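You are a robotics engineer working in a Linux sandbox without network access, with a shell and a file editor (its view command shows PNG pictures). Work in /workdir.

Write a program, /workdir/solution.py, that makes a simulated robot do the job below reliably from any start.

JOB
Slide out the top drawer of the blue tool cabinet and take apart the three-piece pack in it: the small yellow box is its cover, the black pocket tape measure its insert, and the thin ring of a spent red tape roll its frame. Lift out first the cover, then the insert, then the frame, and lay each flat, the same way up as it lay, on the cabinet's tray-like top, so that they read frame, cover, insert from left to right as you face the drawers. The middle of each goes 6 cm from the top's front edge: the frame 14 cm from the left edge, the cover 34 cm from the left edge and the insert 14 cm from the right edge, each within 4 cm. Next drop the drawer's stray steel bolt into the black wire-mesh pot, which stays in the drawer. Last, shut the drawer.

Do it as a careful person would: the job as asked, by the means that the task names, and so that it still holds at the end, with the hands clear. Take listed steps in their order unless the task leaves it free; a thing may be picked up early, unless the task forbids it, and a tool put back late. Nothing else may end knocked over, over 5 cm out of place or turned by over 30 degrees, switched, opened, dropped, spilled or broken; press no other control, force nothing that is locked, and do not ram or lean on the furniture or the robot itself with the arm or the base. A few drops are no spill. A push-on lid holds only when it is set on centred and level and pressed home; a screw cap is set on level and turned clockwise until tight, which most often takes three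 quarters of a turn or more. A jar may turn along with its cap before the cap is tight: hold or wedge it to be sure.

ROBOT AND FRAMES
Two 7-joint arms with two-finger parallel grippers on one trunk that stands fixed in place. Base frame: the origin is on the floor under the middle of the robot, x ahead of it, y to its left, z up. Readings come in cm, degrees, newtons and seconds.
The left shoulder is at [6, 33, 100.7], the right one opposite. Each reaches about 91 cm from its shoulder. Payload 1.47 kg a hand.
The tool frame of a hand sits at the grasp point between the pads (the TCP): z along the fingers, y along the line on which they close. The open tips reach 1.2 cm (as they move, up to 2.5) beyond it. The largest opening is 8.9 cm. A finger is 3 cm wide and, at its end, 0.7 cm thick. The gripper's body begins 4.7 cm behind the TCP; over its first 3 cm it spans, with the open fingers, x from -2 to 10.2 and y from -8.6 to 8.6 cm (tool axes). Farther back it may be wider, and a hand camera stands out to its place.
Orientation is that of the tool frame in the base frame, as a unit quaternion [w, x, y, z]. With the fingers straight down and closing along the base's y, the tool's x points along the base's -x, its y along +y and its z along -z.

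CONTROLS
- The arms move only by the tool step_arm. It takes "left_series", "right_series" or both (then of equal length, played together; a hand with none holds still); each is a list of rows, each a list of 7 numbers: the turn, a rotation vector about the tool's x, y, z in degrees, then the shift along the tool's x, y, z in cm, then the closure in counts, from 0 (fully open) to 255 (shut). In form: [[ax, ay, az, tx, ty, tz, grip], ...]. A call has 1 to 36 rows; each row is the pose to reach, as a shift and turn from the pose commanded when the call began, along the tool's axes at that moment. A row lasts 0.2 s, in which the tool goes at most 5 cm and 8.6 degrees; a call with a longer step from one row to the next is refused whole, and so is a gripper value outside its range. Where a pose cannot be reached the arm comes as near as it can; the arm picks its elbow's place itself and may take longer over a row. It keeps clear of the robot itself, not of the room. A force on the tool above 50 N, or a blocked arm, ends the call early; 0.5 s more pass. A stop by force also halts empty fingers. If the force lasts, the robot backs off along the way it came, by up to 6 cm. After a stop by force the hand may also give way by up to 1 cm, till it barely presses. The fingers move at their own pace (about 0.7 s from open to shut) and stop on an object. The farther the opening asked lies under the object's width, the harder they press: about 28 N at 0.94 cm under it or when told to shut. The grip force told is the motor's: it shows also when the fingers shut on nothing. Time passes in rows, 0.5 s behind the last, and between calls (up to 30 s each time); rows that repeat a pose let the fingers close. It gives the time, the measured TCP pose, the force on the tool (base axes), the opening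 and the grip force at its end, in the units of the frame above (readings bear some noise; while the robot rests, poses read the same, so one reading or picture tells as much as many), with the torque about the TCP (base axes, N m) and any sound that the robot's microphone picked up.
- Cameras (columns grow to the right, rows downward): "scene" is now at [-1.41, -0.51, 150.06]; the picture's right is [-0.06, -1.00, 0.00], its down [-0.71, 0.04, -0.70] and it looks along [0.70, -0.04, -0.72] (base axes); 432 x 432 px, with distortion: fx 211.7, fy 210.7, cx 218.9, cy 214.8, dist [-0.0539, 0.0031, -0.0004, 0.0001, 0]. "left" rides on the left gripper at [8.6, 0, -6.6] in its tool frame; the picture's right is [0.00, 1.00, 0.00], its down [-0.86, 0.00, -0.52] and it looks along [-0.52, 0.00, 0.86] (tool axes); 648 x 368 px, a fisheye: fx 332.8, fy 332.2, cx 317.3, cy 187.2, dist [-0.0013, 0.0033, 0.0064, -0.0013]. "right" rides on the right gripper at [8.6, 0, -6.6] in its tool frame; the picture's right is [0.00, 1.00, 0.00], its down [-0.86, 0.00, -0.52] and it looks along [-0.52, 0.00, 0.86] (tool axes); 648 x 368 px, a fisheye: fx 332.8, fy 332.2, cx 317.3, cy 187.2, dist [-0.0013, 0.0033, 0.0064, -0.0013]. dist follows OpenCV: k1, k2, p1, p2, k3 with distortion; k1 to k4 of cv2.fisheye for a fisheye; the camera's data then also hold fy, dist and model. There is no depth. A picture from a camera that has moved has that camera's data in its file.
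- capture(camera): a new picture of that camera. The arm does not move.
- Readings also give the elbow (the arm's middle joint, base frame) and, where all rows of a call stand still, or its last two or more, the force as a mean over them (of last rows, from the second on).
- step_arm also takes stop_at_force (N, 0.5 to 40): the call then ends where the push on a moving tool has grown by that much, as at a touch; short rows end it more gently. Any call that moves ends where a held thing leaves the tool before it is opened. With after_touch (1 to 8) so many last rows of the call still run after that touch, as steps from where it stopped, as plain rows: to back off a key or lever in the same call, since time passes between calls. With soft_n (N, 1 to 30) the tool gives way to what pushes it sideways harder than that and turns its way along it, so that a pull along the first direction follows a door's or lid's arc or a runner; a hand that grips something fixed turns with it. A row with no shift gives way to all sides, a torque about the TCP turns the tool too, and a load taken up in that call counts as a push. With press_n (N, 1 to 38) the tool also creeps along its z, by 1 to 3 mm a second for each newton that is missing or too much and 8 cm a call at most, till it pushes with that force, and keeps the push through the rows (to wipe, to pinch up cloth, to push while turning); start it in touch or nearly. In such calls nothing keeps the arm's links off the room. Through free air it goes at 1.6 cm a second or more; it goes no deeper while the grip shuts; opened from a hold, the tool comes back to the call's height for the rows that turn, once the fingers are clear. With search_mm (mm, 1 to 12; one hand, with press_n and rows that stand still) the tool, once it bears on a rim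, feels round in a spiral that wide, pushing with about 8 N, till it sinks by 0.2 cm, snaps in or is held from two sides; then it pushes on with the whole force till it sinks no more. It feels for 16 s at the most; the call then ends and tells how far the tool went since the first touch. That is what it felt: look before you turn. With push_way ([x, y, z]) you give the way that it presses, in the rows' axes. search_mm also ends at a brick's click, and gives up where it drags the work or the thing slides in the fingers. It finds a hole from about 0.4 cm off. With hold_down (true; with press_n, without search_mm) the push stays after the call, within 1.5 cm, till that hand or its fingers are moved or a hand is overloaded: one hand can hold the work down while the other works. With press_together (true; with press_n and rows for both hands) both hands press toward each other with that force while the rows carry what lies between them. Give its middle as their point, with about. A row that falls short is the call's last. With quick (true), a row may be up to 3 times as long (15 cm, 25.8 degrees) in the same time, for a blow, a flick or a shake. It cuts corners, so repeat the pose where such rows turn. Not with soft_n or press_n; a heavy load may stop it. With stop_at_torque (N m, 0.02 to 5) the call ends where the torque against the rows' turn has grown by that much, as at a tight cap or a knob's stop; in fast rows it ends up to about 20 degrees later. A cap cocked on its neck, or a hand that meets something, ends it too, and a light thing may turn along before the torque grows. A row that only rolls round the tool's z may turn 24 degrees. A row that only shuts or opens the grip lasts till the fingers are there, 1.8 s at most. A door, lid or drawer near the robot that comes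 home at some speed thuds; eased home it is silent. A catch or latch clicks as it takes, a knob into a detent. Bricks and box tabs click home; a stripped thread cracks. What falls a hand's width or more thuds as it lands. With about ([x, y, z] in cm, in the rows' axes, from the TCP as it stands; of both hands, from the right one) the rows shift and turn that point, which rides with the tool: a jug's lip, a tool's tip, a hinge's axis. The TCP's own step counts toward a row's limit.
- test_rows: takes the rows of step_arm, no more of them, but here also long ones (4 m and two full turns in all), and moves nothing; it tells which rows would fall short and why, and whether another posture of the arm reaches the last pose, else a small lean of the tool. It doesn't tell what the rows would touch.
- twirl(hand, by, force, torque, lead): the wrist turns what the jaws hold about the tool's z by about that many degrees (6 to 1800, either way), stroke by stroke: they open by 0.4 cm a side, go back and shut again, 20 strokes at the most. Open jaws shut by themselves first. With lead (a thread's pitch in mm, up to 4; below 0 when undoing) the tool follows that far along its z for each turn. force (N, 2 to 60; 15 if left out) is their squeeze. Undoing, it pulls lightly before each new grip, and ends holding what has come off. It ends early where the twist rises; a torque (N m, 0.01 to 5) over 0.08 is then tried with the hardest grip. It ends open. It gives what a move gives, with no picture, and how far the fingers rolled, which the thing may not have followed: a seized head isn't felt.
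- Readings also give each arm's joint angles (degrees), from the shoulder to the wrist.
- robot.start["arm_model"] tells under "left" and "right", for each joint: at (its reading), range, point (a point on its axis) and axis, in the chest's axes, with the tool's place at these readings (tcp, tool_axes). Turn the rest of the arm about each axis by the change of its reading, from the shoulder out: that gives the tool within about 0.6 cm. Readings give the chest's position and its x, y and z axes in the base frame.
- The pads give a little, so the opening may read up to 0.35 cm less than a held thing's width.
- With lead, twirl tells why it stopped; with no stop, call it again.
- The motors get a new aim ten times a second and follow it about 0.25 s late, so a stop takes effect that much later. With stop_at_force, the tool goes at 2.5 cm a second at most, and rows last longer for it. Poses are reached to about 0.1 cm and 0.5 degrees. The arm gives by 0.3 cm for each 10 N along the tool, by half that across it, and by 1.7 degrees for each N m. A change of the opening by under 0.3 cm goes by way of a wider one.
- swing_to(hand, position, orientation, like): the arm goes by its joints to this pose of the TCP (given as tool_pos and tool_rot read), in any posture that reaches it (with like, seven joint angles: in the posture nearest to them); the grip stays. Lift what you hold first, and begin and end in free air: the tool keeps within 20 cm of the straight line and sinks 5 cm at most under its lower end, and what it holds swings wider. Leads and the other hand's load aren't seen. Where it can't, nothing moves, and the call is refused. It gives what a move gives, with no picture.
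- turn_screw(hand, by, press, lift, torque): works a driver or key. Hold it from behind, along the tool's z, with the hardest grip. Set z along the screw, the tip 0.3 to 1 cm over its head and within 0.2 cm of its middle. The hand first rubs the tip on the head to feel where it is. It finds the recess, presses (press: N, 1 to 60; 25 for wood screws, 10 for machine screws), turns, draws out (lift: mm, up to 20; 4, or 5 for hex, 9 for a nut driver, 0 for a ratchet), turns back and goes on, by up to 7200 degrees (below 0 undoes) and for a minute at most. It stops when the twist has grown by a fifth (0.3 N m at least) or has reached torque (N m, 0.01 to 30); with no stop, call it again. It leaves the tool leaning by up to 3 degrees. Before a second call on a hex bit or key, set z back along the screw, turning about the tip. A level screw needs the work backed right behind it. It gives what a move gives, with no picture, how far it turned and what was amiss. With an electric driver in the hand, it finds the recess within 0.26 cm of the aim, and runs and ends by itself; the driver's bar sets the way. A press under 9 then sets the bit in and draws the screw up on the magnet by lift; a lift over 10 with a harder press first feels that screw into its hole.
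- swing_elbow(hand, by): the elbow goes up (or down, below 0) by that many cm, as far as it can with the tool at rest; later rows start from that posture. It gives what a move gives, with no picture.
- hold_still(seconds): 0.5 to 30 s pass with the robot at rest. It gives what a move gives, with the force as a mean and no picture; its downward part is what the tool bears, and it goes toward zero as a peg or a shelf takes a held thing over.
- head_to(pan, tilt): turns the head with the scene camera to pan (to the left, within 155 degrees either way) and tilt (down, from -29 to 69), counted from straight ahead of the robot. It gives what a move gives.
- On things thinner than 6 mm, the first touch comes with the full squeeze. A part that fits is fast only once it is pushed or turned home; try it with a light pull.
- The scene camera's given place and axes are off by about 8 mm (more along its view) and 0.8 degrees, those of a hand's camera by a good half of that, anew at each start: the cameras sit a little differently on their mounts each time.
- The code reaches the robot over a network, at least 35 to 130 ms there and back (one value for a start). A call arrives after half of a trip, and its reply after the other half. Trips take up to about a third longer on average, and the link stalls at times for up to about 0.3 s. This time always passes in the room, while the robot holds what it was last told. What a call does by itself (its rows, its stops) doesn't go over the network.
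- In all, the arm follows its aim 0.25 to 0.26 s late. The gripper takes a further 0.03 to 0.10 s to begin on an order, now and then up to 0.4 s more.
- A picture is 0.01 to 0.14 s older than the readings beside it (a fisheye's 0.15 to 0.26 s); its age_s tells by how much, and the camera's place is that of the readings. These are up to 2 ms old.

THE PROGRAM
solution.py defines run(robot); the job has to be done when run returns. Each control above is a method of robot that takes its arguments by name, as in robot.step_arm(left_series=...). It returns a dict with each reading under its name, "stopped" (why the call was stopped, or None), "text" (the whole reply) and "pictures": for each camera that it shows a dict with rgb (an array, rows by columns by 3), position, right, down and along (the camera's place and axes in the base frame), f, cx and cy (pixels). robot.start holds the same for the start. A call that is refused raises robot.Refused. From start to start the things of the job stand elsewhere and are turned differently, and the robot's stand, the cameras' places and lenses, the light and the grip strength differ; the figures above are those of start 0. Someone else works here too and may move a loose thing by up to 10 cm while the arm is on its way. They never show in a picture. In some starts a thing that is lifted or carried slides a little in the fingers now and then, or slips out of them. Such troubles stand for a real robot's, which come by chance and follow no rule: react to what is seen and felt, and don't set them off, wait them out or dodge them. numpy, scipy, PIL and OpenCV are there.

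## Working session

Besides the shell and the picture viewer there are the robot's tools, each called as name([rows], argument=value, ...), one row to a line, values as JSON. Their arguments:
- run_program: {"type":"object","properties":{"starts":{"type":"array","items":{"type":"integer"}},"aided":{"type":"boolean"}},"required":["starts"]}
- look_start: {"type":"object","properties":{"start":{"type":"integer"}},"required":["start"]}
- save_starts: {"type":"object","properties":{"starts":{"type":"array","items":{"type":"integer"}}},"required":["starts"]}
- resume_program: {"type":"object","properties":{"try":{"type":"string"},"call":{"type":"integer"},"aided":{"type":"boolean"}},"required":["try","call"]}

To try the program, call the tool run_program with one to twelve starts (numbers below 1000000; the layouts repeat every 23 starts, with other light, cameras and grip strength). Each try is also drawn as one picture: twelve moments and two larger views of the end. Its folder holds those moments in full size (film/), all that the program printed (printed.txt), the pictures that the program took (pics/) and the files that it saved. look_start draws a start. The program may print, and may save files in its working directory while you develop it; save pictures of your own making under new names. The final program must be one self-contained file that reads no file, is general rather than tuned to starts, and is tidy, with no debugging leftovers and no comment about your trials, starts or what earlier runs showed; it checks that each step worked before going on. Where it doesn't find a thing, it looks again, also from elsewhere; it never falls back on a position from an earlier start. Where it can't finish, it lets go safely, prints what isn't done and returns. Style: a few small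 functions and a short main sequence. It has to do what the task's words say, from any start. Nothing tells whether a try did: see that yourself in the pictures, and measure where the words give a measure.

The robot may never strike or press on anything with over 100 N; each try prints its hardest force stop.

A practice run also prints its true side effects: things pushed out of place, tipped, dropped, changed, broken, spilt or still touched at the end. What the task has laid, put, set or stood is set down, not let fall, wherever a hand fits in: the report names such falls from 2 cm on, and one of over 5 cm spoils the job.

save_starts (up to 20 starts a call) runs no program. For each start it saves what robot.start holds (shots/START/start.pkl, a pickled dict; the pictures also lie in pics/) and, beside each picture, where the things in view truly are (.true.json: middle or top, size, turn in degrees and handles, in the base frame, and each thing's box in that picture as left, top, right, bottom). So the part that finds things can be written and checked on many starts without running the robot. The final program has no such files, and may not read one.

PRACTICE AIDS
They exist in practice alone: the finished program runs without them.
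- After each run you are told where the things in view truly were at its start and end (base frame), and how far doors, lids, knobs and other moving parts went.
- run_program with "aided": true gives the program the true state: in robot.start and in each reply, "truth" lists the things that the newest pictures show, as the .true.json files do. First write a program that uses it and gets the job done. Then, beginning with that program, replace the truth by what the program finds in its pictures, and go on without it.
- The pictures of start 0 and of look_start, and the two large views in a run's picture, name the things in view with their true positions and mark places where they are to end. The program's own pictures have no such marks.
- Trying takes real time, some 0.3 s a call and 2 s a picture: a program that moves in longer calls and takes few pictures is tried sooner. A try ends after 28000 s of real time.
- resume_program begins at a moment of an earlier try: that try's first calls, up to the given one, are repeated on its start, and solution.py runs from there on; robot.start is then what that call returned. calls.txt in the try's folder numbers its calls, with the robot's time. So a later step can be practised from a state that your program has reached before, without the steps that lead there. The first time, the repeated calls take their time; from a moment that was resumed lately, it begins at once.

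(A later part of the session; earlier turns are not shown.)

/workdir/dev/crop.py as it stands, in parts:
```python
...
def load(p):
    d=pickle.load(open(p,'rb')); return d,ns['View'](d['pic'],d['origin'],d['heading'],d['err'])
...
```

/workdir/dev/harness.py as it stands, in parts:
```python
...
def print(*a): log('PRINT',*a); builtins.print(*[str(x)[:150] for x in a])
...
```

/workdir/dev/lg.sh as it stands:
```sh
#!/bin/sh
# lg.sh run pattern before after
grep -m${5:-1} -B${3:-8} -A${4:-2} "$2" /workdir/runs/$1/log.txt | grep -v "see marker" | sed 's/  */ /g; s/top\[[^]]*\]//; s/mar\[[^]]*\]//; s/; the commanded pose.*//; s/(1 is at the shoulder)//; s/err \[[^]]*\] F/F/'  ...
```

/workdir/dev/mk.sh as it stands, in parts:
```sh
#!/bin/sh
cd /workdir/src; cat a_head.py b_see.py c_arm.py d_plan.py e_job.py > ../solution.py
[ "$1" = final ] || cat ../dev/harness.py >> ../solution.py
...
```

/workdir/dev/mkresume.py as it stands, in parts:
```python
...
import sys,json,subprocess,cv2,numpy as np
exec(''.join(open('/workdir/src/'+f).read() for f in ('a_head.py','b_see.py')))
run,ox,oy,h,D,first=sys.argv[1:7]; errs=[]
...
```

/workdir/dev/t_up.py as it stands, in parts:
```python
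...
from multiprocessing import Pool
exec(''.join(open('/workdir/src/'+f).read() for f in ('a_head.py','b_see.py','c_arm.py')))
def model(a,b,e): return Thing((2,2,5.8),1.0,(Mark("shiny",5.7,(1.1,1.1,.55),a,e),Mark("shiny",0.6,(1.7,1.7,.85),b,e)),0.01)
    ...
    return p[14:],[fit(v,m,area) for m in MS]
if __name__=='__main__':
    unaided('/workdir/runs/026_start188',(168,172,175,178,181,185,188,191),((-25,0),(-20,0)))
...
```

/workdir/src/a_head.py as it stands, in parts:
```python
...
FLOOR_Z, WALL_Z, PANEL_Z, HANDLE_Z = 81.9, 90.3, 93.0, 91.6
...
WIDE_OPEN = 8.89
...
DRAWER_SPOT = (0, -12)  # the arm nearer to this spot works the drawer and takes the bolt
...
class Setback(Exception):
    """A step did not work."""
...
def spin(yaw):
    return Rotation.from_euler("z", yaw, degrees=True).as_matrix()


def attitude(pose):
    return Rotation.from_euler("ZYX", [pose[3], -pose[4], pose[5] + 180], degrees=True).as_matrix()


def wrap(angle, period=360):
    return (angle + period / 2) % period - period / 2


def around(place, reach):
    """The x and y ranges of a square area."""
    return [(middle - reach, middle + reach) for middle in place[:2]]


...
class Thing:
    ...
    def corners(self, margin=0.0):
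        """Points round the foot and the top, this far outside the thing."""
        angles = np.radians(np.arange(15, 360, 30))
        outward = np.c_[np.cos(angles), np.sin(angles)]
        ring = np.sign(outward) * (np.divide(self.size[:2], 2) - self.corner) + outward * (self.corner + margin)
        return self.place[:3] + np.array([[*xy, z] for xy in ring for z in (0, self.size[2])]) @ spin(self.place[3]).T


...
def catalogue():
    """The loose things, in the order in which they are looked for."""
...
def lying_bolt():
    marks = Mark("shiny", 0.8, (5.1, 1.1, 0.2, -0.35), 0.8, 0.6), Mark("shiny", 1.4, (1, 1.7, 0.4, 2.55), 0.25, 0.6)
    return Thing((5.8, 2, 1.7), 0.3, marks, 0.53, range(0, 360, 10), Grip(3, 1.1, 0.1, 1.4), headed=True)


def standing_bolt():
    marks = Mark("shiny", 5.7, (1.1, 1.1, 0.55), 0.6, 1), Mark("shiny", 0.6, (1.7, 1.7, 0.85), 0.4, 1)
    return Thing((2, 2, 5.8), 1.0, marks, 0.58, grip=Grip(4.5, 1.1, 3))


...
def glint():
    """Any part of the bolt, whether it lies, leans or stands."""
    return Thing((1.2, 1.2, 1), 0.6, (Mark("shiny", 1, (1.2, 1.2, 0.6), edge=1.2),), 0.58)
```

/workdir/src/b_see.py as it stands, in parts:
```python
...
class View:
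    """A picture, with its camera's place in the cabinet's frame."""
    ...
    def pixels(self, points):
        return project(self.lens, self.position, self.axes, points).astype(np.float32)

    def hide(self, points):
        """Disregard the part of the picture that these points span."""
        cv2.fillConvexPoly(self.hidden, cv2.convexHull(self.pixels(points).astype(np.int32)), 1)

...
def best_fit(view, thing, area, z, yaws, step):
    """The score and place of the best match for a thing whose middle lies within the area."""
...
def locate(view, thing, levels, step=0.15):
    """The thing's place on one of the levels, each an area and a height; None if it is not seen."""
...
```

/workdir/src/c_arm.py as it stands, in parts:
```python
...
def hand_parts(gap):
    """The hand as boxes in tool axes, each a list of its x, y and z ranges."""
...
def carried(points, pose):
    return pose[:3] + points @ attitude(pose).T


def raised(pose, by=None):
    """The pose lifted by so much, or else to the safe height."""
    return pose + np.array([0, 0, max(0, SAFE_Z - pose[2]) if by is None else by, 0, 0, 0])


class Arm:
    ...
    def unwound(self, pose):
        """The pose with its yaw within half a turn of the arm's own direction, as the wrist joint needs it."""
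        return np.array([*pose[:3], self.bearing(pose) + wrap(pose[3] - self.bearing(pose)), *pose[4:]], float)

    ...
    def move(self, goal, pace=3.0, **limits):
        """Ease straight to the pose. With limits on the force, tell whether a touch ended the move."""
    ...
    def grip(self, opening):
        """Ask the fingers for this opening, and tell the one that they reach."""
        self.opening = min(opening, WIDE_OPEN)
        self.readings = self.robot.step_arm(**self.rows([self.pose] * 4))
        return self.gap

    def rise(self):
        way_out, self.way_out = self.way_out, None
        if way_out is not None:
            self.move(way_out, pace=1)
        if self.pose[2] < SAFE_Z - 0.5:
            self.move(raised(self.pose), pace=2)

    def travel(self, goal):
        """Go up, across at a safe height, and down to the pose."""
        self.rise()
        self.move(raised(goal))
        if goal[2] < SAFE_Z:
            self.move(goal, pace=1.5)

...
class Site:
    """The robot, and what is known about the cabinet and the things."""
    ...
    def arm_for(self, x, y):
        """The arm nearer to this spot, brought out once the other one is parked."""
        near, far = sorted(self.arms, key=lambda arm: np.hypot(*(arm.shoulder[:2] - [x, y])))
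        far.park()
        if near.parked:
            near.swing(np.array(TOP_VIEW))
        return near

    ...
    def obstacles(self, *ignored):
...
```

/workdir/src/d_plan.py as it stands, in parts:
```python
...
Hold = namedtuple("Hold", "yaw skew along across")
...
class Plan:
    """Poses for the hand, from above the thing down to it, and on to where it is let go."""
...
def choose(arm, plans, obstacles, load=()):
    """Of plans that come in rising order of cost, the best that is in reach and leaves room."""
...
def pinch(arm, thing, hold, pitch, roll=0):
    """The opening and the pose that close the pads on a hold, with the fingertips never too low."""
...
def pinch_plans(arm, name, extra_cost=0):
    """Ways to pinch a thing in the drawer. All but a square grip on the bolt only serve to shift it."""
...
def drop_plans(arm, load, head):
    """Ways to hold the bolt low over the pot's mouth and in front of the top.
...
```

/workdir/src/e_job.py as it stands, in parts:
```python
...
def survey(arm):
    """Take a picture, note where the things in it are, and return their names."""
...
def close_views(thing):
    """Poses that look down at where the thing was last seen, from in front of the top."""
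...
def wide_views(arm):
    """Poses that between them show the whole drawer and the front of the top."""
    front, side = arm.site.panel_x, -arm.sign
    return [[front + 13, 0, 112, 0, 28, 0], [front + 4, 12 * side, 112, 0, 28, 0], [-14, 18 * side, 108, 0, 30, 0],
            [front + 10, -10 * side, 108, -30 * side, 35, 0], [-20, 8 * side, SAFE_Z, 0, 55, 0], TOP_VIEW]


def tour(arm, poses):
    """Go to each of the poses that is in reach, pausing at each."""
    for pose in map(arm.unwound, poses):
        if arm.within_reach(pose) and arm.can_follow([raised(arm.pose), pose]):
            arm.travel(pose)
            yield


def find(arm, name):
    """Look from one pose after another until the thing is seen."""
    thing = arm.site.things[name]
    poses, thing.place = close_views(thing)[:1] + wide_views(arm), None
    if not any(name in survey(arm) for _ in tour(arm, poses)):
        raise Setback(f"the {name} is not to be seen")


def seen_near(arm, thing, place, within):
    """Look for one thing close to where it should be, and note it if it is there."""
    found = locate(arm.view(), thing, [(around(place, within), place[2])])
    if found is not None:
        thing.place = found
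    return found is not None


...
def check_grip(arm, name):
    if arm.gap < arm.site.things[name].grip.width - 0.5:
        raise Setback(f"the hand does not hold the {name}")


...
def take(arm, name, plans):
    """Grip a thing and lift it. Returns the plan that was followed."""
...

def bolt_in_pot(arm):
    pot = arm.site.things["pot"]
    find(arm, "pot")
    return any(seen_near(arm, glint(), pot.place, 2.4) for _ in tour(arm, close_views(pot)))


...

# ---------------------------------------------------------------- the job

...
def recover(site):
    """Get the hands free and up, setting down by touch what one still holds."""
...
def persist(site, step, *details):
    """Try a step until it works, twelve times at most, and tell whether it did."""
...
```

```bash
cd /workdir && cat > dev/t_gl3.py <<'E'
import sys,glob,pickle,numpy as np,cv2
from multiprocessing import Pool
exec(''.join(open('/workdir/src/'+f).read() for f in ('a_head.py','b_see.py','c_arm.py')))
def one(p):
    d=pickle.load(open(p,'rb')); tr=d['truth']
    if 'pot' not in tr or d['pose'][2]<104 or d['pose'][2]>107 or abs(d['pose'][1]-tr['pot'][1])>2 or abs(d['pose'][3])>3: return
    if not -11<d['pose'][0]-min(tr['pot'][0],-6)<-2: return
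    v=View(d['pic'],d['origin'],d['heading'],d['err'])
    for part in hand_parts(d['gap'])[:8]: v.hide(carried(np.array(list(product(*np.add(part,[-.15,.15])))),d['pose']))
    pot=locate(v,catalogue()['pot'],[(around(tr['pot'],2),FLOOR_Z)])
    if pot is None: return
    if 'bolt' in tr and tr['bolt'][2]>90: return
    inside='bolt' in tr and np.hypot(*(tr['bolt'][:2]-tr['pot'][:2]))<3.6
    s,(x,y,_,_)=best_fit(v,glint(),around(pot,2.4),FLOOR_Z,[0],.15); s,pl=best_fit(v,glint(),around((x,y),.6),FLOOR_Z,[0],.05)
    c=v.pixels(pot[None,:3]+[0,0,3])[0]; im=cv2.getRectSubPix(d['pic']['rgb'],(140,140),(float(c[0]),float(c[1]))); q=v.pixels(pl[None,:3]+[0,0,1])[0]-c+70
    return p[14:-4],inside,'bolt' in tr,float(s),im,q
if __name__=='__main__':
    with Pool(4) as P: R=[r for r in P.map(one,sorted(glob.glob('/workdir/runs/0[12][0-9]_start*/v*.pkl'))[::-1][:3000]) if r]
    A=sorted([r for r in R if r[1]],key=lambda r:r[3]); B=sorted([r for r in R if not r[1]],key=lambda r:-r[3])
    print(len(A),[(r[0],round(r[3],2)) for r in A[:10]]); print(len(B),[(r[0],r[2],round(r[3],2)) for r in B[:14]])
    T=[]
    for r in A[:10]+B[:10]:
        t=cv2.resize((255*(r[4]/255.)**.7).astype(np.uint8),(252,252),interpolation=cv2.INTER_CUBIC); cv2.circle(t,tuple((r[5]*1.8).astype(int).tolist()),14,(255,0,0),1); cv2.putText(t,f'{r[3]:.2f} {r[0][:3]}{r[0][9:]}',(3,14),0,.45,(255,255,0),1); T.append(t)
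    cv2.imwrite('/workdir/dev/pics/t.png',np.vstack([np.hstack(T[i:i+5]) for i in range(0,20,5)])[:,:,::-1])
E
python dev/t_gl3.py
```

```text
149 [('018_start49/v15', 0.69), ('021_start126/v16', 0.71), ('021_start135/v16', 0.71), ('017_start24/v14', 0.71), ('018_start54/v16', 0.71), ('020_start109/v28', 0.72), ('019_start84/v18', 0.72), ('020_start106/v20', 0.73), ('023_start157/v17', 0.73), ('020_start109/v27', 0.73)]
154 [('027_start188/v03', True, 0.51), ('023_start168/v13', True, 0.46), ('023_start145/v13', True, 0.42), ('020_start81/v17', True, 0.35), ('020_start111/v22', True, 0.34), ('020_start81/v20', True, 0.33), ('020_start86/v11', True, 0.24), ('020_start109/v19', True, 0.23), ('020_start109/v12', True, 0.23), ('019_start86/v14', True, 0.23), ('020_start86/v14', True, 0.23), ('020_start109/v15', True, 0.2), ('019_start86/v11', True, 0.19), ('020_start96/v11', True, 0.19)]
```

View /workdir/dev/pics/t.png

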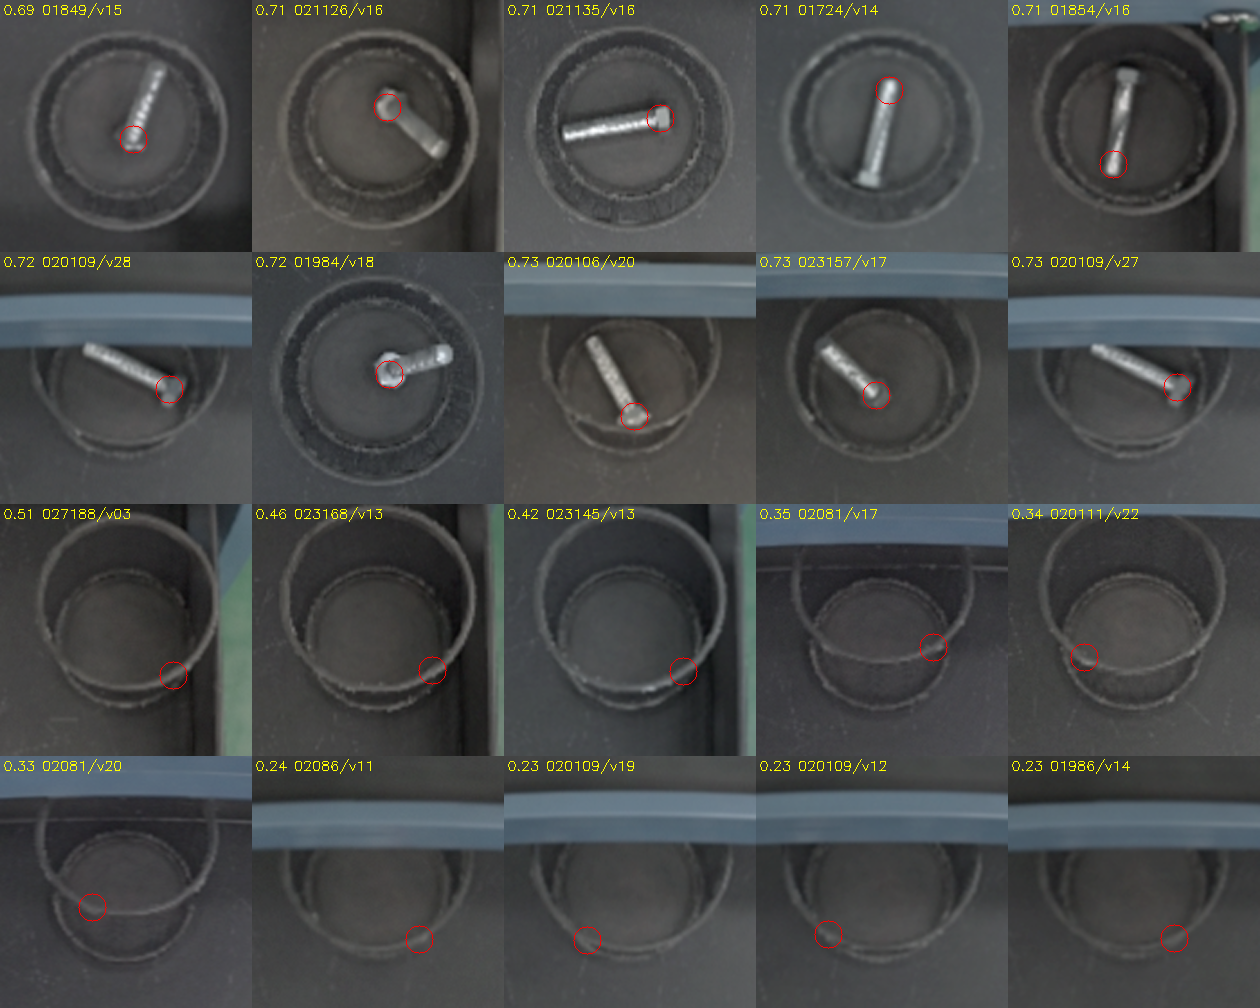

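```bash
cd /workdir && python - <<'E'
def sub(f,a,b,n=1):
    s=open(f).read(); assert s.count(a)==n,(f,a,s.count(a)); open(f,'w').write(s.replace(a,b))
A,B,C,D,J=('src/'+x for x in('a_head.py','b_see.py','c_arm.py','d_plan.py','e_job.py'))
sub(A,"edge=1.2),), 0.58)","edge=1.2),), 0.62)")
sub(J,'''def find(arm, name):
    """Look from one pose after another until the thing is seen."""
    thing = arm.site.things[name]
    poses, thing.place = close_views(thing)[:1] + wide_views(arm), None
    if not any(name in survey(arm) for _ in tour(arm, poses)):
        raise Setback(f"the {name} is not to be seen")
''','''def look_for(arm, name):
    """Look from one pose after another, and tell whether the thing is seen."""
    thing = arm.site.things[name]
    poses, thing.place = close_views(thing)[:1] + wide_views(arm), None
    return any(name in survey(arm) for _ in tour(arm, poses))


def find(arm, name):
    if not look_for(arm, name):
        raise Setback(f"the {name} is not to be seen")
''')
s=open(J).read(); i=s.index('def bolt_in_pot'); j=s.index('# ---------------------------------------------------------------- the job')
s=s[:i]+'''def bolt_on_floor(arm):
    """Whether the bolt is seen on the drawer's floor, lying down or else standing on end."""
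    things = arm.site.things
    for posture in lying_bolt(), standing_bolt():
        things["bolt"] = replace(posture, place=things["bolt"].place)
        if look_for(arm, "bolt"):
            return True
    return False


def bolt_in_pot(arm):
    pot = arm.site.things["pot"]
    find(arm, "pot")
    return any(seen_near(arm, glint(), pot.place, 2.4) for _ in tour(arm, close_views(pot)))


def carry_bolt(arm):
    """Take the bolt, look at the pot once more, and let go just over it."""
    bolt = arm.site.things["bolt"]
    grasp = take(arm, "bolt", pinch_plans).path[-1]
    bolt.place[3] += wrap(grasp[3] - bolt.place[3], 180)  # the pads have set it square
    load, head = (bolt.corners() - grasp[:3]) @ attitude(grasp), spin(bolt.place[3])[:, 0] @ attitude(grasp)
    find(arm, "pot")
    above, drop = choose(arm, drop_plans(arm, load, head), arm.site.obstacles("bolt"), load).path
    arm.travel(above)
    arm.move(drop, pace=0.5, stop_at_force=4)
    check_grip(arm, "bolt")
    arm.grip(bolt.grip.opening)
    arm.rise()
    arm.opening, bolt.place = WIDE_OPEN, None


def drop_bolt(site):
    """Bring the bolt from the drawer's floor into the pot, and see that it is there."""
    arm = site.arm_for(*DRAWER_SPOT)
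    find(arm, "pot")
    if bolt_on_floor(arm):
        carry_bolt(arm)
    if not bolt_in_pot(arm):
        raise Setback("the bolt is not in the pot")


'''+s[j:]
open(J,'w').write(s)
E
cat > dev/exp_stand.py <<'E'

# ---- practice only: stand the bolt on end somewhere, then let the job's own step deal with it
def _run(robot):
    site=Site(robot)
    for st in (find_cabinet,pull_handle,draw_out): persist(site,st)
    arm=site.arm_for(*DRAWER_SPOT); rng=np.random.default_rng(int(abs(robot.start['right_tool_pos'][0])*1000))
    def stand(site):
        find(arm,'pot'); site.things['bolt']=bolt=lying_bolt(); find(arm,'bolt')
        def plans(arm,name):
            for pitch,h in product((-45,45,-35,35),rng.permutation([0,180])):
                o,g=pinch(arm,bolt,Hold(wrap(bolt.place[3]+h),0,0,0),pitch); hv=g-[*(8*attitude(g)[:,2]),0,0,0]
                yield Plan(0,o,[raised(hv),hv,g],True)
        try: g=take(arm,'bolt',plans).path[-1]
        except Setback:
            recover(site); p=take(arm,'bolt',lambda a,n:(replace(p,firm=False) for p in pinch_plans(a,n))); raise
        load=(bolt.corners()-g[:3])@attitude(g); pitch=g[4]-90*np.sign(g[4])
        def spots():
            for _ in range(400):
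                p=arm.unwound([rng.uniform(site.panel_x+3,-1),rng.uniform(-27,15),0,rng.choice([0,45,-45,90,-90,135,180]),pitch,0]); p[2]=FLOOR_Z-(load@attitude(p).T)[:,2].min()
                yield Plan(0,3,[raised(p),p])
        a,p=choose(arm,spots(),site.obstacles('bolt'),load).path
        arm.travel(a); arm.move(raised(p,2)); arm.move(raised(p,-1),pace=.15,stop_at_force=2.5); arm.grip(2); arm.grip(5); arm.rise(); arm.opening=WIDE_OPEN
    print('stood',persist(site,stand))
    print('dropped',persist(site,drop_bolt))
E
dev/mk.sh; cat dev/exp_stand.py >> solution.py; awk 'length>120' src/*.py; python -m py_compile solution.py
```

```text
(no output)
```

run_program(starts=[0,1,9,13,14,20,3,19], aided=true)

```text
start 0: the program ran to its end; ended at 727 s after 329 calls; force stops 0; side effects: none; picture: runs/028_start0/film.png
truly, at the start (base frame, cm): top tool cabinet drawer middle [81.2, 5.0, 85.2], slid to 0.0 (shut 0.0, open 37.5); tool cabinet top top [91.8, 5.0, 96.0], turned -90.0 degrees
truly, at the end (base frame, cm): top tool cabinet drawer middle [43.7, 5.0, 85.2], slid to 37.5 (shut 0.0, open 37.5); washer box middle [45.5, 5.0, 86.0], turned 180.0 degrees; tool cabinet top top [91.8, 5.0, 96.0], turned -90.0 degrees; spent tape roll middle [45.4, 5.0, 82.9], turned 180.0 degrees; bolt middle [60.9, -16.8, 82.8], turned -179.0 degrees; pen pot middle [60.7, -17.6, 86.8], turned 80.0 degrees
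truly, parts that move: top tool cabinet drawer slides from 0 (shut) to 375 (open) mm: 0 at the start, 0 to 375 on the way, 375 at the end; second tool cabinet drawer slides from 0 (shut) to 375 (open) mm: 0 at the start, 0 to 0 on the way, 0 at the end; third tool cabinet drawer slides from 0 (shut) to 375 (open) mm: 0 at the start, 0 to 0 on the way, 0 at the end
Setback: the bolt had to be shifted into the open first
Setback: the bolt had to be shifted into the open first
Setback: the bolt had to be shifted into the open first
Setback: the bolt had to be shifted into the open first
Setback: the bolt had to be shifted into the open first
Setback: the bolt had to be shifted into the open first
Setback: the bolt had to be shifted into the open first
Setback: the bolt had to be shifted into the open first
Setback: the bolt had to be shifted into the open first
Setback: the bolt had to be shifted into the open first
Setback: the bolt had to be shifted into the open first
Setback: the bolt had to be shifted into the open first
stood False
dropped True

start 1: the program ran to its end; ended at 113 s after 183 calls; force stops 0; side effects: none; picture: runs/028_start1/film.png
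truly, at the start (base frame, cm): top tool cabinet drawer middle [81.2, 5.0, 85.2], slid to 0.0 (shut 0.0, open 37.5); tool cabinet top top [91.8, 5.0, 96.0], turned -90.0 degrees
truly, at the end (base frame, cm): top tool cabinet drawer middle [43.7, 5.0, 85.2], slid to 37.5 (shut 0.0, open 37.5); washer box middle [45.5, 5.0, 86.0], turned -180.0 degrees; tool cabinet top top [91.8, 5.0, 96.0], turned -90.0 degrees; bolt middle [61.2, 2.3, 82.7], turned 50.0 degrees; pen pot middle [59.6, -9.5, 86.8], turned 164.0 degrees; marker pen middle [45.4, 25.0, 82.8], turned 180.0 degrees; second tool cabinet drawer middle [81.2, 5.0, 72.6], slid to 0.0 (shut 0.0, open 37.5)
truly, parts that move: top tool cabinet drawer slides from 0 (shut) to 375 (open) mm: 0 at the start, 0 to 375 on the way, 375 at the end; second tool cabinet drawer slides from 0 (shut) to 375 (open) mm: 0 at the start, 0 to 0 on the way, 0 at the end; third tool cabinet drawer slides from 0 (shut) to 375 (open) mm: 0 at the start, 0 to 0 on the way, 0 at the end
Setback: the right hand did not get through: stopped in row 1 (right hand): the held thing left the tool; the commanded pose is now the measured one
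Setback: the pot is not to be seen
Setback: the pot is not to be seen
Setback: the pot is not to be seen
Setback: the pot is not to be seen
Setback: the pot is not to be seen
Setback: the pot is not to be seen
Setback: the pot is not to be seen
Setback: the pot is not to be seen
Setback: the pot is not to be seen
Setback: the pot is not to be seen
Setback: the pot is not to be seen
stood False
Setback: the pot is not to be seen
Setback: the pot is not to be seen
Setback: the pot is not to be seen
Setback: the pot is not to be seen
Setback: the pot is not to be seen
Setback: the pot is not to be seen
Setback: the pot is not to be seen
Setback: the pot is not to be seen
Setback: the pot is not to be seen
Setback: the pot is not to be seen
Setback: the pot is not to be seen
Setback: the pot is not to be seen
dropped False

start 9: the program ran to its end; ended at 296 s after 144 calls; force stops 0; side effects: none; picture: runs/028_start9/film.png
truly, at the start (base frame, cm): top tool cabinet drawer middle [76.2, 10.0, 85.2], slid to 0.0 (shut 0.0, open 37.5); tool cabinet top top [86.8, 10.0, 96.0], turned -90.0 degrees
truly, at the end (base frame, cm): top tool cabinet drawer middle [38.7, 10.0, 85.2], slid to 37.5 (shut 0.0, open 37.5); washer box middle [40.5, 10.0, 86.0], turned 180.0 degrees; tool cabinet top top [86.8, 10.0, 96.0], turned -90.0 degrees; spent tape roll middle [40.4, 10.0, 82.9], turned 180.0 degrees; bolt middle [59.0, 2.0, 83.0], turned -172.0 degrees; pen pot middle [58.8, 2.9, 86.8], turned 98.0 degrees; marker pen middle [40.4, 30.0, 82.8], turned 180.0 degrees; second tool cabinet drawer middle [76.2, 10.0, 72.6], slid to 0.0 (shut 0.0, open 37.5)
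truly, parts that move: top tool cabinet drawer slides from 0 (shut) to 375 (open) mm: 0 at the start, 0 to 375 on the way, 375 at the end; second tool cabinet drawer slides from 0 (shut) to 375 (open) mm: 0 at the start, 0 to 0 on the way, 0 at the end; third tool cabinet drawer slides from 0 (shut) to 375 (open) mm: 0 at the start, 0 to 0 on the way, 0 at the end
Setback: the bolt had to be shifted into the open first
Setback: the bolt had to be shifted into the open first
stood True
dropped True

start 13: the program ran to its end; ended at 351 s after 176 calls; force stops 0; side effects: none; picture: runs/028_start13/film.png
truly, at the start (base frame, cm): top tool cabinet drawer middle [81.2, 0.0, 85.2], slid to 0.0 (shut 0.0, open 37.5); tool cabinet top top [91.8, 0.0, 96.0], turned -90.0 degrees
truly, at the end (base frame, cm): top tool cabinet drawer middle [43.7, 0.0, 85.2], slid to 37.5 (shut 0.0, open 37.5); washer box middle [45.5, 0.0, 86.0], turned 180.0 degrees; tool cabinet top top [91.8, 0.0, 96.0], turned -90.0 degrees; spent tape roll middle [45.4, 0.0, 82.9], turned 180.0 degrees; bolt middle [65.5, -9.4, 82.9], turned 90.0 degrees; pen pot middle [66.1, -10.0, 86.8], turned -17.0 degrees; marker pen middle [45.4, 20.0, 82.8], turned 180.0 degrees; second tool cabinet drawer middle [81.2, 0.0, 72.6], slid to 0.0 (shut 0.0, open 37.5)
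truly, parts that move: top tool cabinet drawer slides from 0 (shut) to 375 (open) mm: 0 at the start, 0 to 375 on the way, 375 at the end; second tool cabinet drawer slides from 0 (shut) to 375 (open) mm: 0 at the start, 0 to 0 on the way, 0 at the end; third tool cabinet drawer slides from 0 (shut) to 375 (open) mm: 0 at the start, 0 to 0 on the way, 0 at the end
stood True
Setback: the bolt is not to be seen
Setback: the bolt is not to be seen
dropped True

start 14: the program ran to its end; ended at 248 s after 127 calls; force stops 0; side effects: none; picture: runs/028_start14/film.png
truly, at the start (base frame, cm): top tool cabinet drawer middle [76.2, 5.0, 85.2], slid to 0.0 (shut 0.0, open 37.5); tool cabinet top top [86.8, 5.0, 96.0], turned -90.0 degrees
truly, at the end (base frame, cm): top tool cabinet drawer middle [38.7, 5.0, 85.2], slid to 37.5 (shut 0.0, open 37.5); washer box middle [40.5, 5.0, 86.0], turned 180.0 degrees; tool cabinet top top [86.8, 5.0, 96.0], turned -90.0 degrees; spent tape roll middle [40.4, 5.0, 82.9], turned 180.0 degrees; bolt middle [63.6, 5.0, 85.1], turned 6.0 degrees; pen pot middle [62.8, 4.1, 86.8], turned 138.0 degrees; marker pen middle [40.4, 25.0, 82.8], turned 180.0 degrees; second tool cabinet drawer middle [76.2, 5.0, 72.6], slid to 0.0 (shut 0.0, open 37.5)
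truly, parts that move: top tool cabinet drawer slides from 0 (shut) to 375 (open) mm: 0 at the start, 0 to 375 on the way, 375 at the end; second tool cabinet drawer slides from 0 (shut) to 375 (open) mm: 0 at the start, 0 to 0 on the way, 0 at the end; third tool cabinet drawer slides from 0 (shut) to 375 (open) mm: 0 at the start, 0 to 0 on the way, 0 at the end
Setback: the bolt had to be shifted into the open first
stood True
dropped True

start 20: the program ran to its end; ended at 792 s after 395 calls; force stops 0; side effects: none; picture: runs/028_start20/film.png
truly, at the start (base frame, cm): top tool cabinet drawer middle [76.2, 5.0, 85.2], slid to 0.0 (shut 0.0, open 37.5); tool cabinet top top [86.8, 5.0, 96.0], turned -90.0 degrees
truly, at the end (base frame, cm): top tool cabinet drawer middle [38.7, 5.0, 85.2], slid to 37.5 (shut 0.0, open 37.5); washer box middle [40.5, 5.0, 86.0], turned 180.0 degrees; tool cabinet top top [86.8, 5.0, 96.0], turned -90.0 degrees; spent tape roll middle [40.4, 5.0, 82.9], turned 180.0 degrees; bolt middle [56.1, 1.4, 85.1], turned 51.0 degrees; pen pot middle [56.1, 1.4, 86.8], turned 61.0 degrees; marker pen middle [40.4, 25.0, 82.8], turned 180.0 degrees; second tool cabinet drawer middle [76.2, 5.0, 72.6], slid to 0.0 (shut 0.0, open 37.5)
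truly, parts that move: top tool cabinet drawer slides from 0 (shut) to 375 (open) mm: 0 at the start, 0 to 375 on the way, 375 at the end; second tool cabinet drawer slides from 0 (shut) to 375 (open) mm: 0 at the start, 0 to 0 on the way, 0 at the end; third tool cabinet drawer slides from 0 (shut) to 375 (open) mm: 0 at the start, 0 to 0 on the way, 0 at the end
Setback: the right hand did not get through: stopped in row 13 (right hand): the held thing left the tool; the commanded pose is now the measured one
stood True
Setback: the hand does not hold the bolt
Setback: the hand does not hold the bolt
Setback: the hand does not hold the bolt
Setback: the hand does not hold the bolt
Setback: the hand does not hold the bolt
Setback: the hand does not hold the bolt
dropped True

start 3: the program ran to its end; ended at 589 s after 309 calls; force stops 0; side effects: none; picture: runs/028_start3/film.png
truly, at the start (base frame, cm): top tool cabinet drawer middle [81.2, 5.0, 85.2], slid to 0.0 (shut 0.0, open 37.5); tool cabinet top top [91.8, 5.0, 96.0], turned -90.0 degrees
truly, at the end (base frame, cm): top tool cabinet drawer middle [43.7, 5.0, 85.2], slid to 37.5 (shut 0.0, open 37.5); washer box middle [45.5, 5.0, 86.0], turned 180.0 degrees; tool cabinet top top [91.8, 5.0, 96.0], turned -90.0 degrees; pocket tape measure middle [45.4, 5.0, 83.2], turned 180.0 degrees; spent tape roll middle [45.4, 5.0, 82.9], turned 180.0 degrees; bolt middle [43.8, -16.8, 82.9], turned -159.0 degrees; pen pot middle [44.3, -16.4, 86.8], turned -97.0 degrees
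truly, parts that move: top tool cabinet drawer slides from 0 (shut) to 375 (open) mm: 0 at the start, 0 to 375 on the way, 375 at the end; second tool cabinet drawer slides from 0 (shut) to 375 (open) mm: 0 at the start, 0 to 0 on the way, 0 at the end; third tool cabinet drawer slides from 0 (shut) to 375 (open) mm: 0 at the start, 0 to 0 on the way, 0 at the end
Setback: the bolt had to be shifted into the open first
Setback: the bolt had to be shifted into the open first
Setback: the bolt had to be shifted into the open first
Setback: the hand does not hold the bolt
Setback: the bolt had to be shifted into the open first
Setback: the bolt had to be shifted into the open first
Setback: the bolt had to be shifted into the open first
Setback: the bolt had to be shifted into the open first
Setback: the bolt had to be shifted into the open first
Setback: the bolt had to be shifted into the open first
Setback: the bolt had to be shifted into the open first
Setback: the bolt had to be shifted into the open first
stood False
dropped True

start 19: the program ran to its end; ended at 260 s after 133 calls; force stops 0; side effects: none; picture: runs/028_start19/film.png
truly, at the start (base frame, cm): top tool cabinet drawer middle [60.9, -60.9, 85.2], slid to 0.0 (shut 0.0, open 37.5); tool cabinet top top [68.4, -68.4, 96.0], turned -135.0 degrees
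truly, at the end (base frame, cm): top tool cabinet drawer middle [36.5, -36.5, 85.2], slid to 34.59 (shut 0.0, open 37.5); washer box middle [37.8, -37.8, 86.0], turned 135.0 degrees; tool cabinet top top [68.4, -68.4, 96.0], turned -135.0 degrees; spent tape roll middle [37.7, -37.7, 82.9], turned 135.0 degrees; bolt middle [43.7, -57.2, 85.2], turned -128.0 degrees; pen pot middle [44.8, -56.2, 86.8], turned 167.0 degrees; marker pen middle [51.8, -23.6, 82.8], turned 135.0 degrees; second tool cabinet drawer middle [60.9, -60.9, 72.6], slid to 0.0 (shut 0.0, open 37.5)
truly, parts that move: top tool cabinet drawer slides from 0 (shut) to 375 (open) mm: 0 at the start, 0 to 345.9 on the way, 345.9 at the end; second tool cabinet drawer slides from 0 (shut) to 375 (open) mm: 0 at the start, 0 to 0 on the way, 0 at the end; third tool cabinet drawer slides from 0 (shut) to 375 (open) mm: 0 at the start, 0 to 0 on the way, 0 at the end; fourth tool cabinet drawer slides from 0 (shut) to 375 (open) mm: 0 at the start, 0 to 0 on the way, 0 at the end
Setback: the bolt had to be shifted into the open first
stood True
dropped True
```

```bash
cd /workdir && W=220 dev/lg.sh 028_start1 "held thing left" 6 8; for s in 20 13 9 14 19; do echo "== $s"; sed -n '/PRINT stood/,$p' runs/028_start$s/log.txt | grep -E "see bolt|plan cost|PRINT|grip right|VIEW|left the" | sed 's/  */ /g; s/cov\[[^]]*\]//; s/ins\[[^]]*\]//; s/fra\[[^]]*\]//; s/top\[[^]]*\]//; s/mar\[[^]]*\]//; s/pot\[[^]]*\]//; s/D [0-9.]* D[0-9.]* *//; s/ J \[.*//' | cut -c1-130 | awk '/VIEW/{k=$4; if(k==last) next; last=k} {print}' | head -32; done
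```

```text
36 t84.0 grip right 0.0 err F [0.3, 0.1, -0.8] gap 0.96 J [ 122 -17 -102 139 26 44 -116] 
37 t87.0 move right [-26.7 -19.5 91.5 115.6 35. 0. ] F [0.0, 0.4, -1.1] gap 0.96 J [ 92 -11 -79 132 27 60 -118] 
38 t89.6 move right [-26.7 -19.4 103.5 115.4 35.1 0.2] F [-0.1, 0.7, 0.6] gap 0.96 J [ 78 -22 -60 122 17 74 -100] 
 plan cost 0 room 2.11 open 3 [ -7.89 1.82 85.36 135. -55. 0. ] 0.2 s
41 t95.5 move right [ -7.9 1.8 103.5 135. -55. 0. ] F [-0.4, 0.3, -0.5] gap 0.96 J [ 78 57 -56 54 -10 79 -93] 
42 t97.9 move right [ -7.9 1.8 87.4 135. -55. 0. ] F [1.4, -0.1, -0.4] gap 0.0 J [ 81 67 -54 67 -7 66 -82] 
43 t98.7 move right [ -7.9 1.8 84.4 135. -55. 0. ] F [-0.5, 0.0, 0.0] gap 0.0 J [ 81 67 -54 67 -7 66 -82] 2.5 stopped in row 1 (right hand): the held thing left the tool
44 t101.7 move right [ -7.8 1.7 103.5 135. -54.9 0.1] F [0.2, -0.2, -0.3] gap 0.0 J [ 78 58 -58 54 -9 80 -93] 
PRINT Setback: the right hand did not get through: stopped in row 1 (right hand): the held thing left the tool
 short right hand would fall short: row 4, 5 (row 4: the arm is stretched; short by 4.0 cm and 38.0 degrees; another posture of the arm reaches the last pose)
 short right hand would fall short: row 4, 5, 6 (row 4: the arm is stretched; short by 4.4 cm and 41.0 degrees; another posture of the arm reaches the last pose)
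 short right hand would fall short: row 4, 5 (row 4: the arm is stretched; short by 5.9 cm and 33.0 degrees; another posture of the arm reaches the last pose)
 short right hand would fall short: row 4, 5 (row 4: the arm is stretched; short by 4.9 cm and 37.0 degrees; another posture of the arm reaches the last pose)
 short right hand would fall short: row 4, 5, 6 (row 4: the arm is stretched; short by 5.1 cm and 36.0 degrees; another posture of the arm reaches the last pose)
 short right hand would fall short: row 4, 5 (row 4: the arm is stretched; short by 3.5 cm and 40.0 degrees; another posture of the arm reaches the last pose)
== 20
PRINT stood True
78 VIEW 8 bol[-18.3,-23.8,81.7,-143.2,94.0]  
 see bolt None 0.47 err 
 see bolt None 0.39 err 
 see bolt None 0.34 err 
 see bolt [-17.59 -26.65 81.9 278.6 ] 0.72 err [ 0.69 -2.86 0.2 61.76]
 plan cost 20.5 room 1.5 open 3.0 [-17.72 -25.79 84.72 98.6 -10. 0. ] 0.3 s
 see bolt [-17.94 -25.7 81.9 100. ] 0.55 err [ 0.34 -1.91 0.2 63.16]
 plan cost 10.0 room 1.64 open 3.0 [-17.97 -25.53 84.72 -80. 10. 0. ] 0.2 s
107 t233.2 grip right 0.0 err F [0.3, -0.5, 0.0] gap 0.0
PRINT Setback: the hand does not hold the bolt
112 VIEW 15 bol[-18.6,-23.3,81.7,-137.2,94.0]  
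 see bolt None 0.47 err 
 see bolt None 0.45 err 
 see bolt None 0.43 err 
 see bolt None 0.38 err 
 see bolt [-17.84 -26.15 81.9 280. ] 0.71 err [ 0.74 -2.86 0.2 57.16]
 plan cost 16.0 room 1.63 open 4.3 [-17.83 -25.98 84.71 85. -10. 0. ] 0.2 s
 see bolt None 0.51 err 
 see bolt None 0.45 err 
 see bolt None 0.47 err 
 see bolt None 0.46 err 
 see bolt [-17.79 -26.25 81.9 280. ] 0.68 err [ 0.79 -2.96 0.2 57.16]
 plan cost 16.0 room 1.53 open 4.3 [-17.78 -26.08 84.71 85. -10. 0. ] 0.3 s
157 t327.1 grip right 0.0 err F [0.6, 0.2, 0.3] gap 0.0
PRINT Setback: the hand does not hold the bolt
 see bolt None 0.47 err 
 see bolt None 0.38 err 
 see bolt None 0.45 err 
 see bolt None 0.34 err 
 see bolt [-17.84 -26.15 81.9 280. ] 0.68 err [ 0.74 -2.86 0.2 57.16]
 plan cost 10.0 room 1.19 open 3.0 [-17.87 -25.98 84.72 100. -10. 0. ] 0.4 s
== 13
PRINT stood True
52 VIEW 6 bol[-17.1,-21.9,81.7,105.9,94.0]  
 see bolt None 0.34 err 
 see bolt [-22.45 -3.65 81.9 188.6 ] 0.55 err [-5.34 18.25 0.2 82.74]
 plan cost 76.5 room 0.39 open 8.0 [-22.34 -4.34 84.12 98.6 0. 0. ] 4.0 s
 see bolt None 0.34 err 
 see bolt None 0.46 err 
 see bolt None 0.33 err 
 see bolt None 0.48 err 
PRINT Setback: the bolt is not to be seen
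 see bolt None 0.46 err 
 see bolt [-16.85 -25.4 81.9 280. ] 0.62 err [ 0.26 -3.5 0.2 -5.86]
 plan cost 10.0 room 1.94 open 3.0 [-16.88 -25.23 84.72 100. -10. 0. ] 0.2 s
 see bolt None 0.34 err 
 see bolt None 0.51 err 
 see bolt None 0.47 err 
 see bolt None 0.33 err 
 see bolt None 0.46 err 
PRINT Setback: the bolt is not to be seen
 see bolt None 0.49 err 
 see bolt None 0.48 err 
 see bolt [-17.3 -21.85 81.9 0. ] 0.77 err [-0.19 0.05 0.2 0. ]
 plan cost 0.0 room 3.56 open 4.5 [ -17.3 -21.85 87.39 -120. 0. 0. ] 0.1 s
 see bolt [-17.05 -22.15 81.9 0. ] 0.78 err [ 0.06 -0.25 0.2 0. ]
 plan cost 0.0 room 3.3 open 4.5 [ -17.05 -22.15 87.39 -120. 0. 0. ] 0.1 s
158 t320.9 grip right 0.0 err F [-1.3, 0.1, -1.2] gap 1.0
163 VIEW 38 bol[-8.9,-9.9,100.0,-174.1,117.0]  
 see bolt None 0.54 err 
 plan cost 46.9 room 1.66 open 4.5 [-4.02 -9.6 99.25 0. 15. 0. ] 0.7 s
169 t343.0 grip right 4.5 err F [0.3, 0.1, -0.3] gap 4.45
173 VIEW 39 bol[-3.1,-9.5,81.4,89.9,119.0]  
PRINT dropped True
== 9
PRINT stood True
103 VIEW 13 bol[-22.9,-24.8,81.7,114.3,94.0]  
 see bolt None 0.46 err 
 see bolt [-23.31 -26.6 81.9 84.2 ] 0.59 err [ -0.43 -1.83 0.2 -30.08]
 plan cost 20.5 room 1.8 open 3.0 [-23.22 -25.73 84.72 -95.8 10. 0. ] 0.3 s
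 see bolt None 0.52 err 
 see bolt [-23.26 -26.8 81.9 260. ] 0.59 err [ -0.38 -2.03 0.2 -34.28]
 plan cost 26.5 room 1.67 open 4.3 [-23.33 -25.93 84.71 95. -10. 0. ] 0.4 s
127 t263.2 grip right 0.0 err F [-0.1, -0.4, -0.2] gap 1.8
132 VIEW 18 bol[-9.1,-6.9,103.4,175.3,57.0]  
 see bolt None 0.48 err 
 plan cost 62.9 room 2.0 open 3 [-6.14 -7.52 98.2 30. 60. 0. ] 0.4 s
137 t286.6 grip right 3.0 err F [-0.3, 0.3, 0.1] gap 2.98
141 VIEW 19 bol[-4.7,-7.6,81.6,-171.7,60.0]  
PRINT dropped True
== 14
PRINT stood True
73 VIEW 8 bol[-31.7,-20.1,81.7,67.4,94.0]  
 see bolt None 0.49 err 
79 VIEW 10 
82 VIEW 11 bol[-31.7,-20.1,81.7,67.4,94.0]  
 see bolt None 0.41 err 
 see bolt None 0.33 err 
88 VIEW 13 
94 VIEW 15 bol[-31.7,-20.1,81.7,67.4,94.0] 
97 VIEW 16 
 see bolt None 0.42 err 
100 VIEW 17 bol[-31.7,-20.1,81.7,67.4,94.0]  
 see bolt [-31.82 -20.55 81.9 0. ] 0.69 err [-0.07 -0.43 0.2 0. ]
 plan cost 12.0 room 1.35 open 4.5 [-31.82 -20.55 87.39 0. 0. 0. ] 0.3 s
 see bolt [-31.72 -20.45 81.9 0. ] 0.77 err [ 0.03 -0.33 0.2 0. ]
 plan cost 12.0 room 1.45 open 4.5 [-31.72 -20.45 87.39 0. 0. 0. ] 0.3 s
111 t223.9 grip right 0.0 err F [0.1, 0.4, 0.4] gap 1.01
116 VIEW 19 bol[-8.8,-1.3,100.1,171.4,76.0]  
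 see bolt None 0.55 err 
 plan cost 78.7 room inf open 4.5 [ -1.57 -1.92 103.75 -0. 0. 15. ] 0.7 s
121 t241.2 grip right 4.5 err F [0.1, -0.5, 0.0] gap 4.48
124 VIEW 20 bol[-0.3,0.5,82.1,6.4,94.0]  
 see bolt None 0.41 err 
PRINT dropped True
== 19
PRINT stood True
73 VIEW 8 bol[-11.4,-9.2,81.7,-68.8,94.0]  
 see bolt None 0.46 err 
 see bolt None 0.41 err 
 see bolt [-11.5 -9.1 81.9 0. ] 0.65 err [-0.09 0.09 0.2 0. ]
 plan cost 10.0 room 2.11 open 4.5 [-11.64 -9.01 87.61 150. -10. 0. ] 0.5 s
 see bolt [-11.6 -9.05 81.9 0. ] 0.79 err [-0.19 0.14 0.2 0. ]
 plan cost 10.0 room 2.21 open 4.5 [-11.74 -8.96 87.61 150. -10. 0. ] 0.5 s
113 t225.6 grip right 0.0 err F [0.2, 0.8, -0.2] gap 1.0
119 VIEW 18 bol[-8.6,-8.2,99.9,176.2,115.0]  
 see bolt [-22.05 -7.95 81.9 0. ] 0.58 err [-13.47 0.24 -18. 0. ]
 plan cost 44.6 room 1.59 open 4.5 [ -1.94 -8.09 101.46 15. -15. 0. ] 0.9 s
126 t251.1 grip right 4.5 err F [-0.5, -1.1, -0.4] gap 4.43
130 VIEW 19 bol[-2.4,-9.6,82.2,-82.8,58.0]  
 see bolt None 0.46 err 
PRINT dropped True
```

```bash
cd /workdir && cat > dev/t_up2.py <<'E'
import sys,glob,pickle,numpy as np,cv2
from multiprocessing import Pool
exec(''.join(open('/workdir/src/'+f).read() for f in ('a_head.py','b_see.py','c_arm.py')))
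def sc(v,m,area):
    s,(x,y,_,yaw)=best_fit(v,m,area,FLOOR_Z,m.yaws,.15)
    return best_fit(v,m,around((x,y),.6),FLOOR_Z,yaw+m.yaws.step*np.linspace(-.7,.7,11) if len(m.yaws)>1 else [0],.05)
def one(p):
    d=pickle.load(open(p,'rb')); tr=d['truth']
    if 'bolt' not in tr or tr['bolt'][2]>83 or d['gap']<8 or 'pot' in tr and np.hypot(*(tr['bolt'][:2]-tr['pot'][:2]))<4: return
    v=View(d['pic'],d['origin'],d['heading'],d['err'])
    for part in hand_parts(d['gap'])[:8]: v.hide(carried(np.array(list(product(*np.add(part,[-.15,.15])))),d['pose']))
    for n,t in catalogue().items():
        if n!='bolt' and n in tr: t.place=tr[n][:4]; v.hide(t.corners(.4))
    b=tr['bolt']; ang=np.degrees(np.arctan2(np.hypot(*(v.position[:2]-b[:2])),v.position[2]-82))
    (l,pl),(s,ps)=(sc(v,m,around(b,4)) for m in (lying_bolt(),standing_bolt()))
    return p[14:-4],85<b[4]<100,ang,d['pose'][2]<100,float(l),float(s),b[:2]
if __name__=='__main__':
    with Pool(4) as P: R=[r for r in P.map(one,sorted(glob.glob('/workdir/runs/02[0-8]_start*/v*.pkl'))) if r]
    pickle.dump(R,open('/workdir/dev/up2.pkl','wb'))
    import matplotlib; matplotlib.use('agg'); import matplotlib.pyplot as plt
E
sed -i '$d' dev/t_up2.py; python dev/t_up2.py; python - <<'E'
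import pickle,numpy as np
R=pickle.load(open('/workdir/dev/up2.pkl','rb'))
for hover in (False,True):
  for lo,hi in((0,10),(10,20),(20,30),(30,90)):
    for st in(False,True):
        X=np.array([r[4:6] for r in R if r[1]==st and r[3]==hover and lo<=r[2]<hi and max(r[4:6])>.53])
        if len(X): print('hover' if hover else 'high ',lo,hi,'STAND' if st else 'lying',len(X),'lying',np.percentile(X[:,0],[0,5,50,95,100]).round(2),'stand',np.percentile(X[:,1],[0,5,50,95,100]).round(2),'s-l',np.percentile(X[:,1]-X[:,0],[0,5,50,95,100]).round(2))
E
```

```text
high  0 10 lying 153 lying [0.63 0.65 0.69 0.76 0.78] stand [0.48 0.62 0.67 0.71 0.75] s-l [-0.24 -0.1  -0.03  0.02  0.06]
high  0 10 STAND 13 lying [0.2  0.2  0.21 0.23 0.23] stand [0.67 0.74 0.81 0.85 0.87] s-l [0.45 0.51 0.59 0.64 0.66]
high  10 20 lying 47 lying [0.63 0.63 0.7  0.76 0.78] stand [0.34 0.36 0.45 0.64 0.66] s-l [-0.38 -0.34 -0.22 -0.08 -0.  ]
high  10 20 STAND 39 lying [0.21 0.22 0.28 0.36 0.39] stand [0.64 0.64 0.69 0.77 0.79] s-l [0.36 0.38 0.42 0.46 0.47]
high  20 30 lying 116 lying [0.53 0.56 0.7  0.79 0.8 ] stand [0.38 0.39 0.44 0.6  0.63] s-l [-0.38 -0.35 -0.24 -0.13 -0.1 ]
high  20 30 STAND 20 lying [0.27 0.3  0.36 0.45 0.47] stand [0.53 0.73 0.78 0.82 0.85] s-l [0.26 0.31 0.43 0.47 0.49]
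high  30 90 lying 133 lying [0.53 0.57 0.7  0.76 0.78] stand [0.23 0.26 0.44 0.56 0.61] s-l [-0.46 -0.36 -0.27 -0.11 -0.05]
high  30 90 STAND 21 lying [0.26 0.38 0.55 0.71 0.72] stand [0.66 0.68 0.74 0.76 0.77] s-l [-0.01  0.03  0.19  0.39  0.48]
hover 0 10 lying 10 lying [0.2  0.21 0.67 0.72 0.72] stand [0.47 0.51 0.6  0.63 0.63] s-l [-0.14 -0.13 -0.08  0.36  0.38]
hover 10 20 lying 31 lying [0.55 0.58 0.68 0.74 0.74] stand [0.29 0.31 0.44 0.58 0.61] s-l [-0.42 -0.39 -0.16 -0.09 -0.08]
hover 10 20 STAND 1 lying [0.31 0.31 0.31 0.31 0.31] stand [0.71 0.71 0.71 0.71 0.71] s-l [0.4 0.4 0.4 0.4 0.4]
hover 20 30 lying 75 lying [0.54 0.56 0.67 0.73 0.76] stand [0.31 0.35 0.52 0.62 0.65] s-l [-0.4  -0.32 -0.14 -0.09 -0.08]
hover 20 30 STAND 10 lying [0.26 0.3  0.47 0.55 0.55] stand [0.73 0.73 0.76 0.78 0.78] s-l [0.18 0.19 0.29 0.48 0.51]
hover 30 90 lying 121 lying [0.54 0.58 0.7  0.77 0.81] stand [0.23 0.25 0.41 0.57 0.69] s-l [-0.52 -0.45 -0.3  -0.11 -0.05]
hover 30 90 STAND 2 lying [0.58 0.59 0.62 0.65 0.66] stand [0.29 0.31 0.54 0.76 0.79] s-l [-0.29 -0.27 -0.08  0.11  0.13]
```

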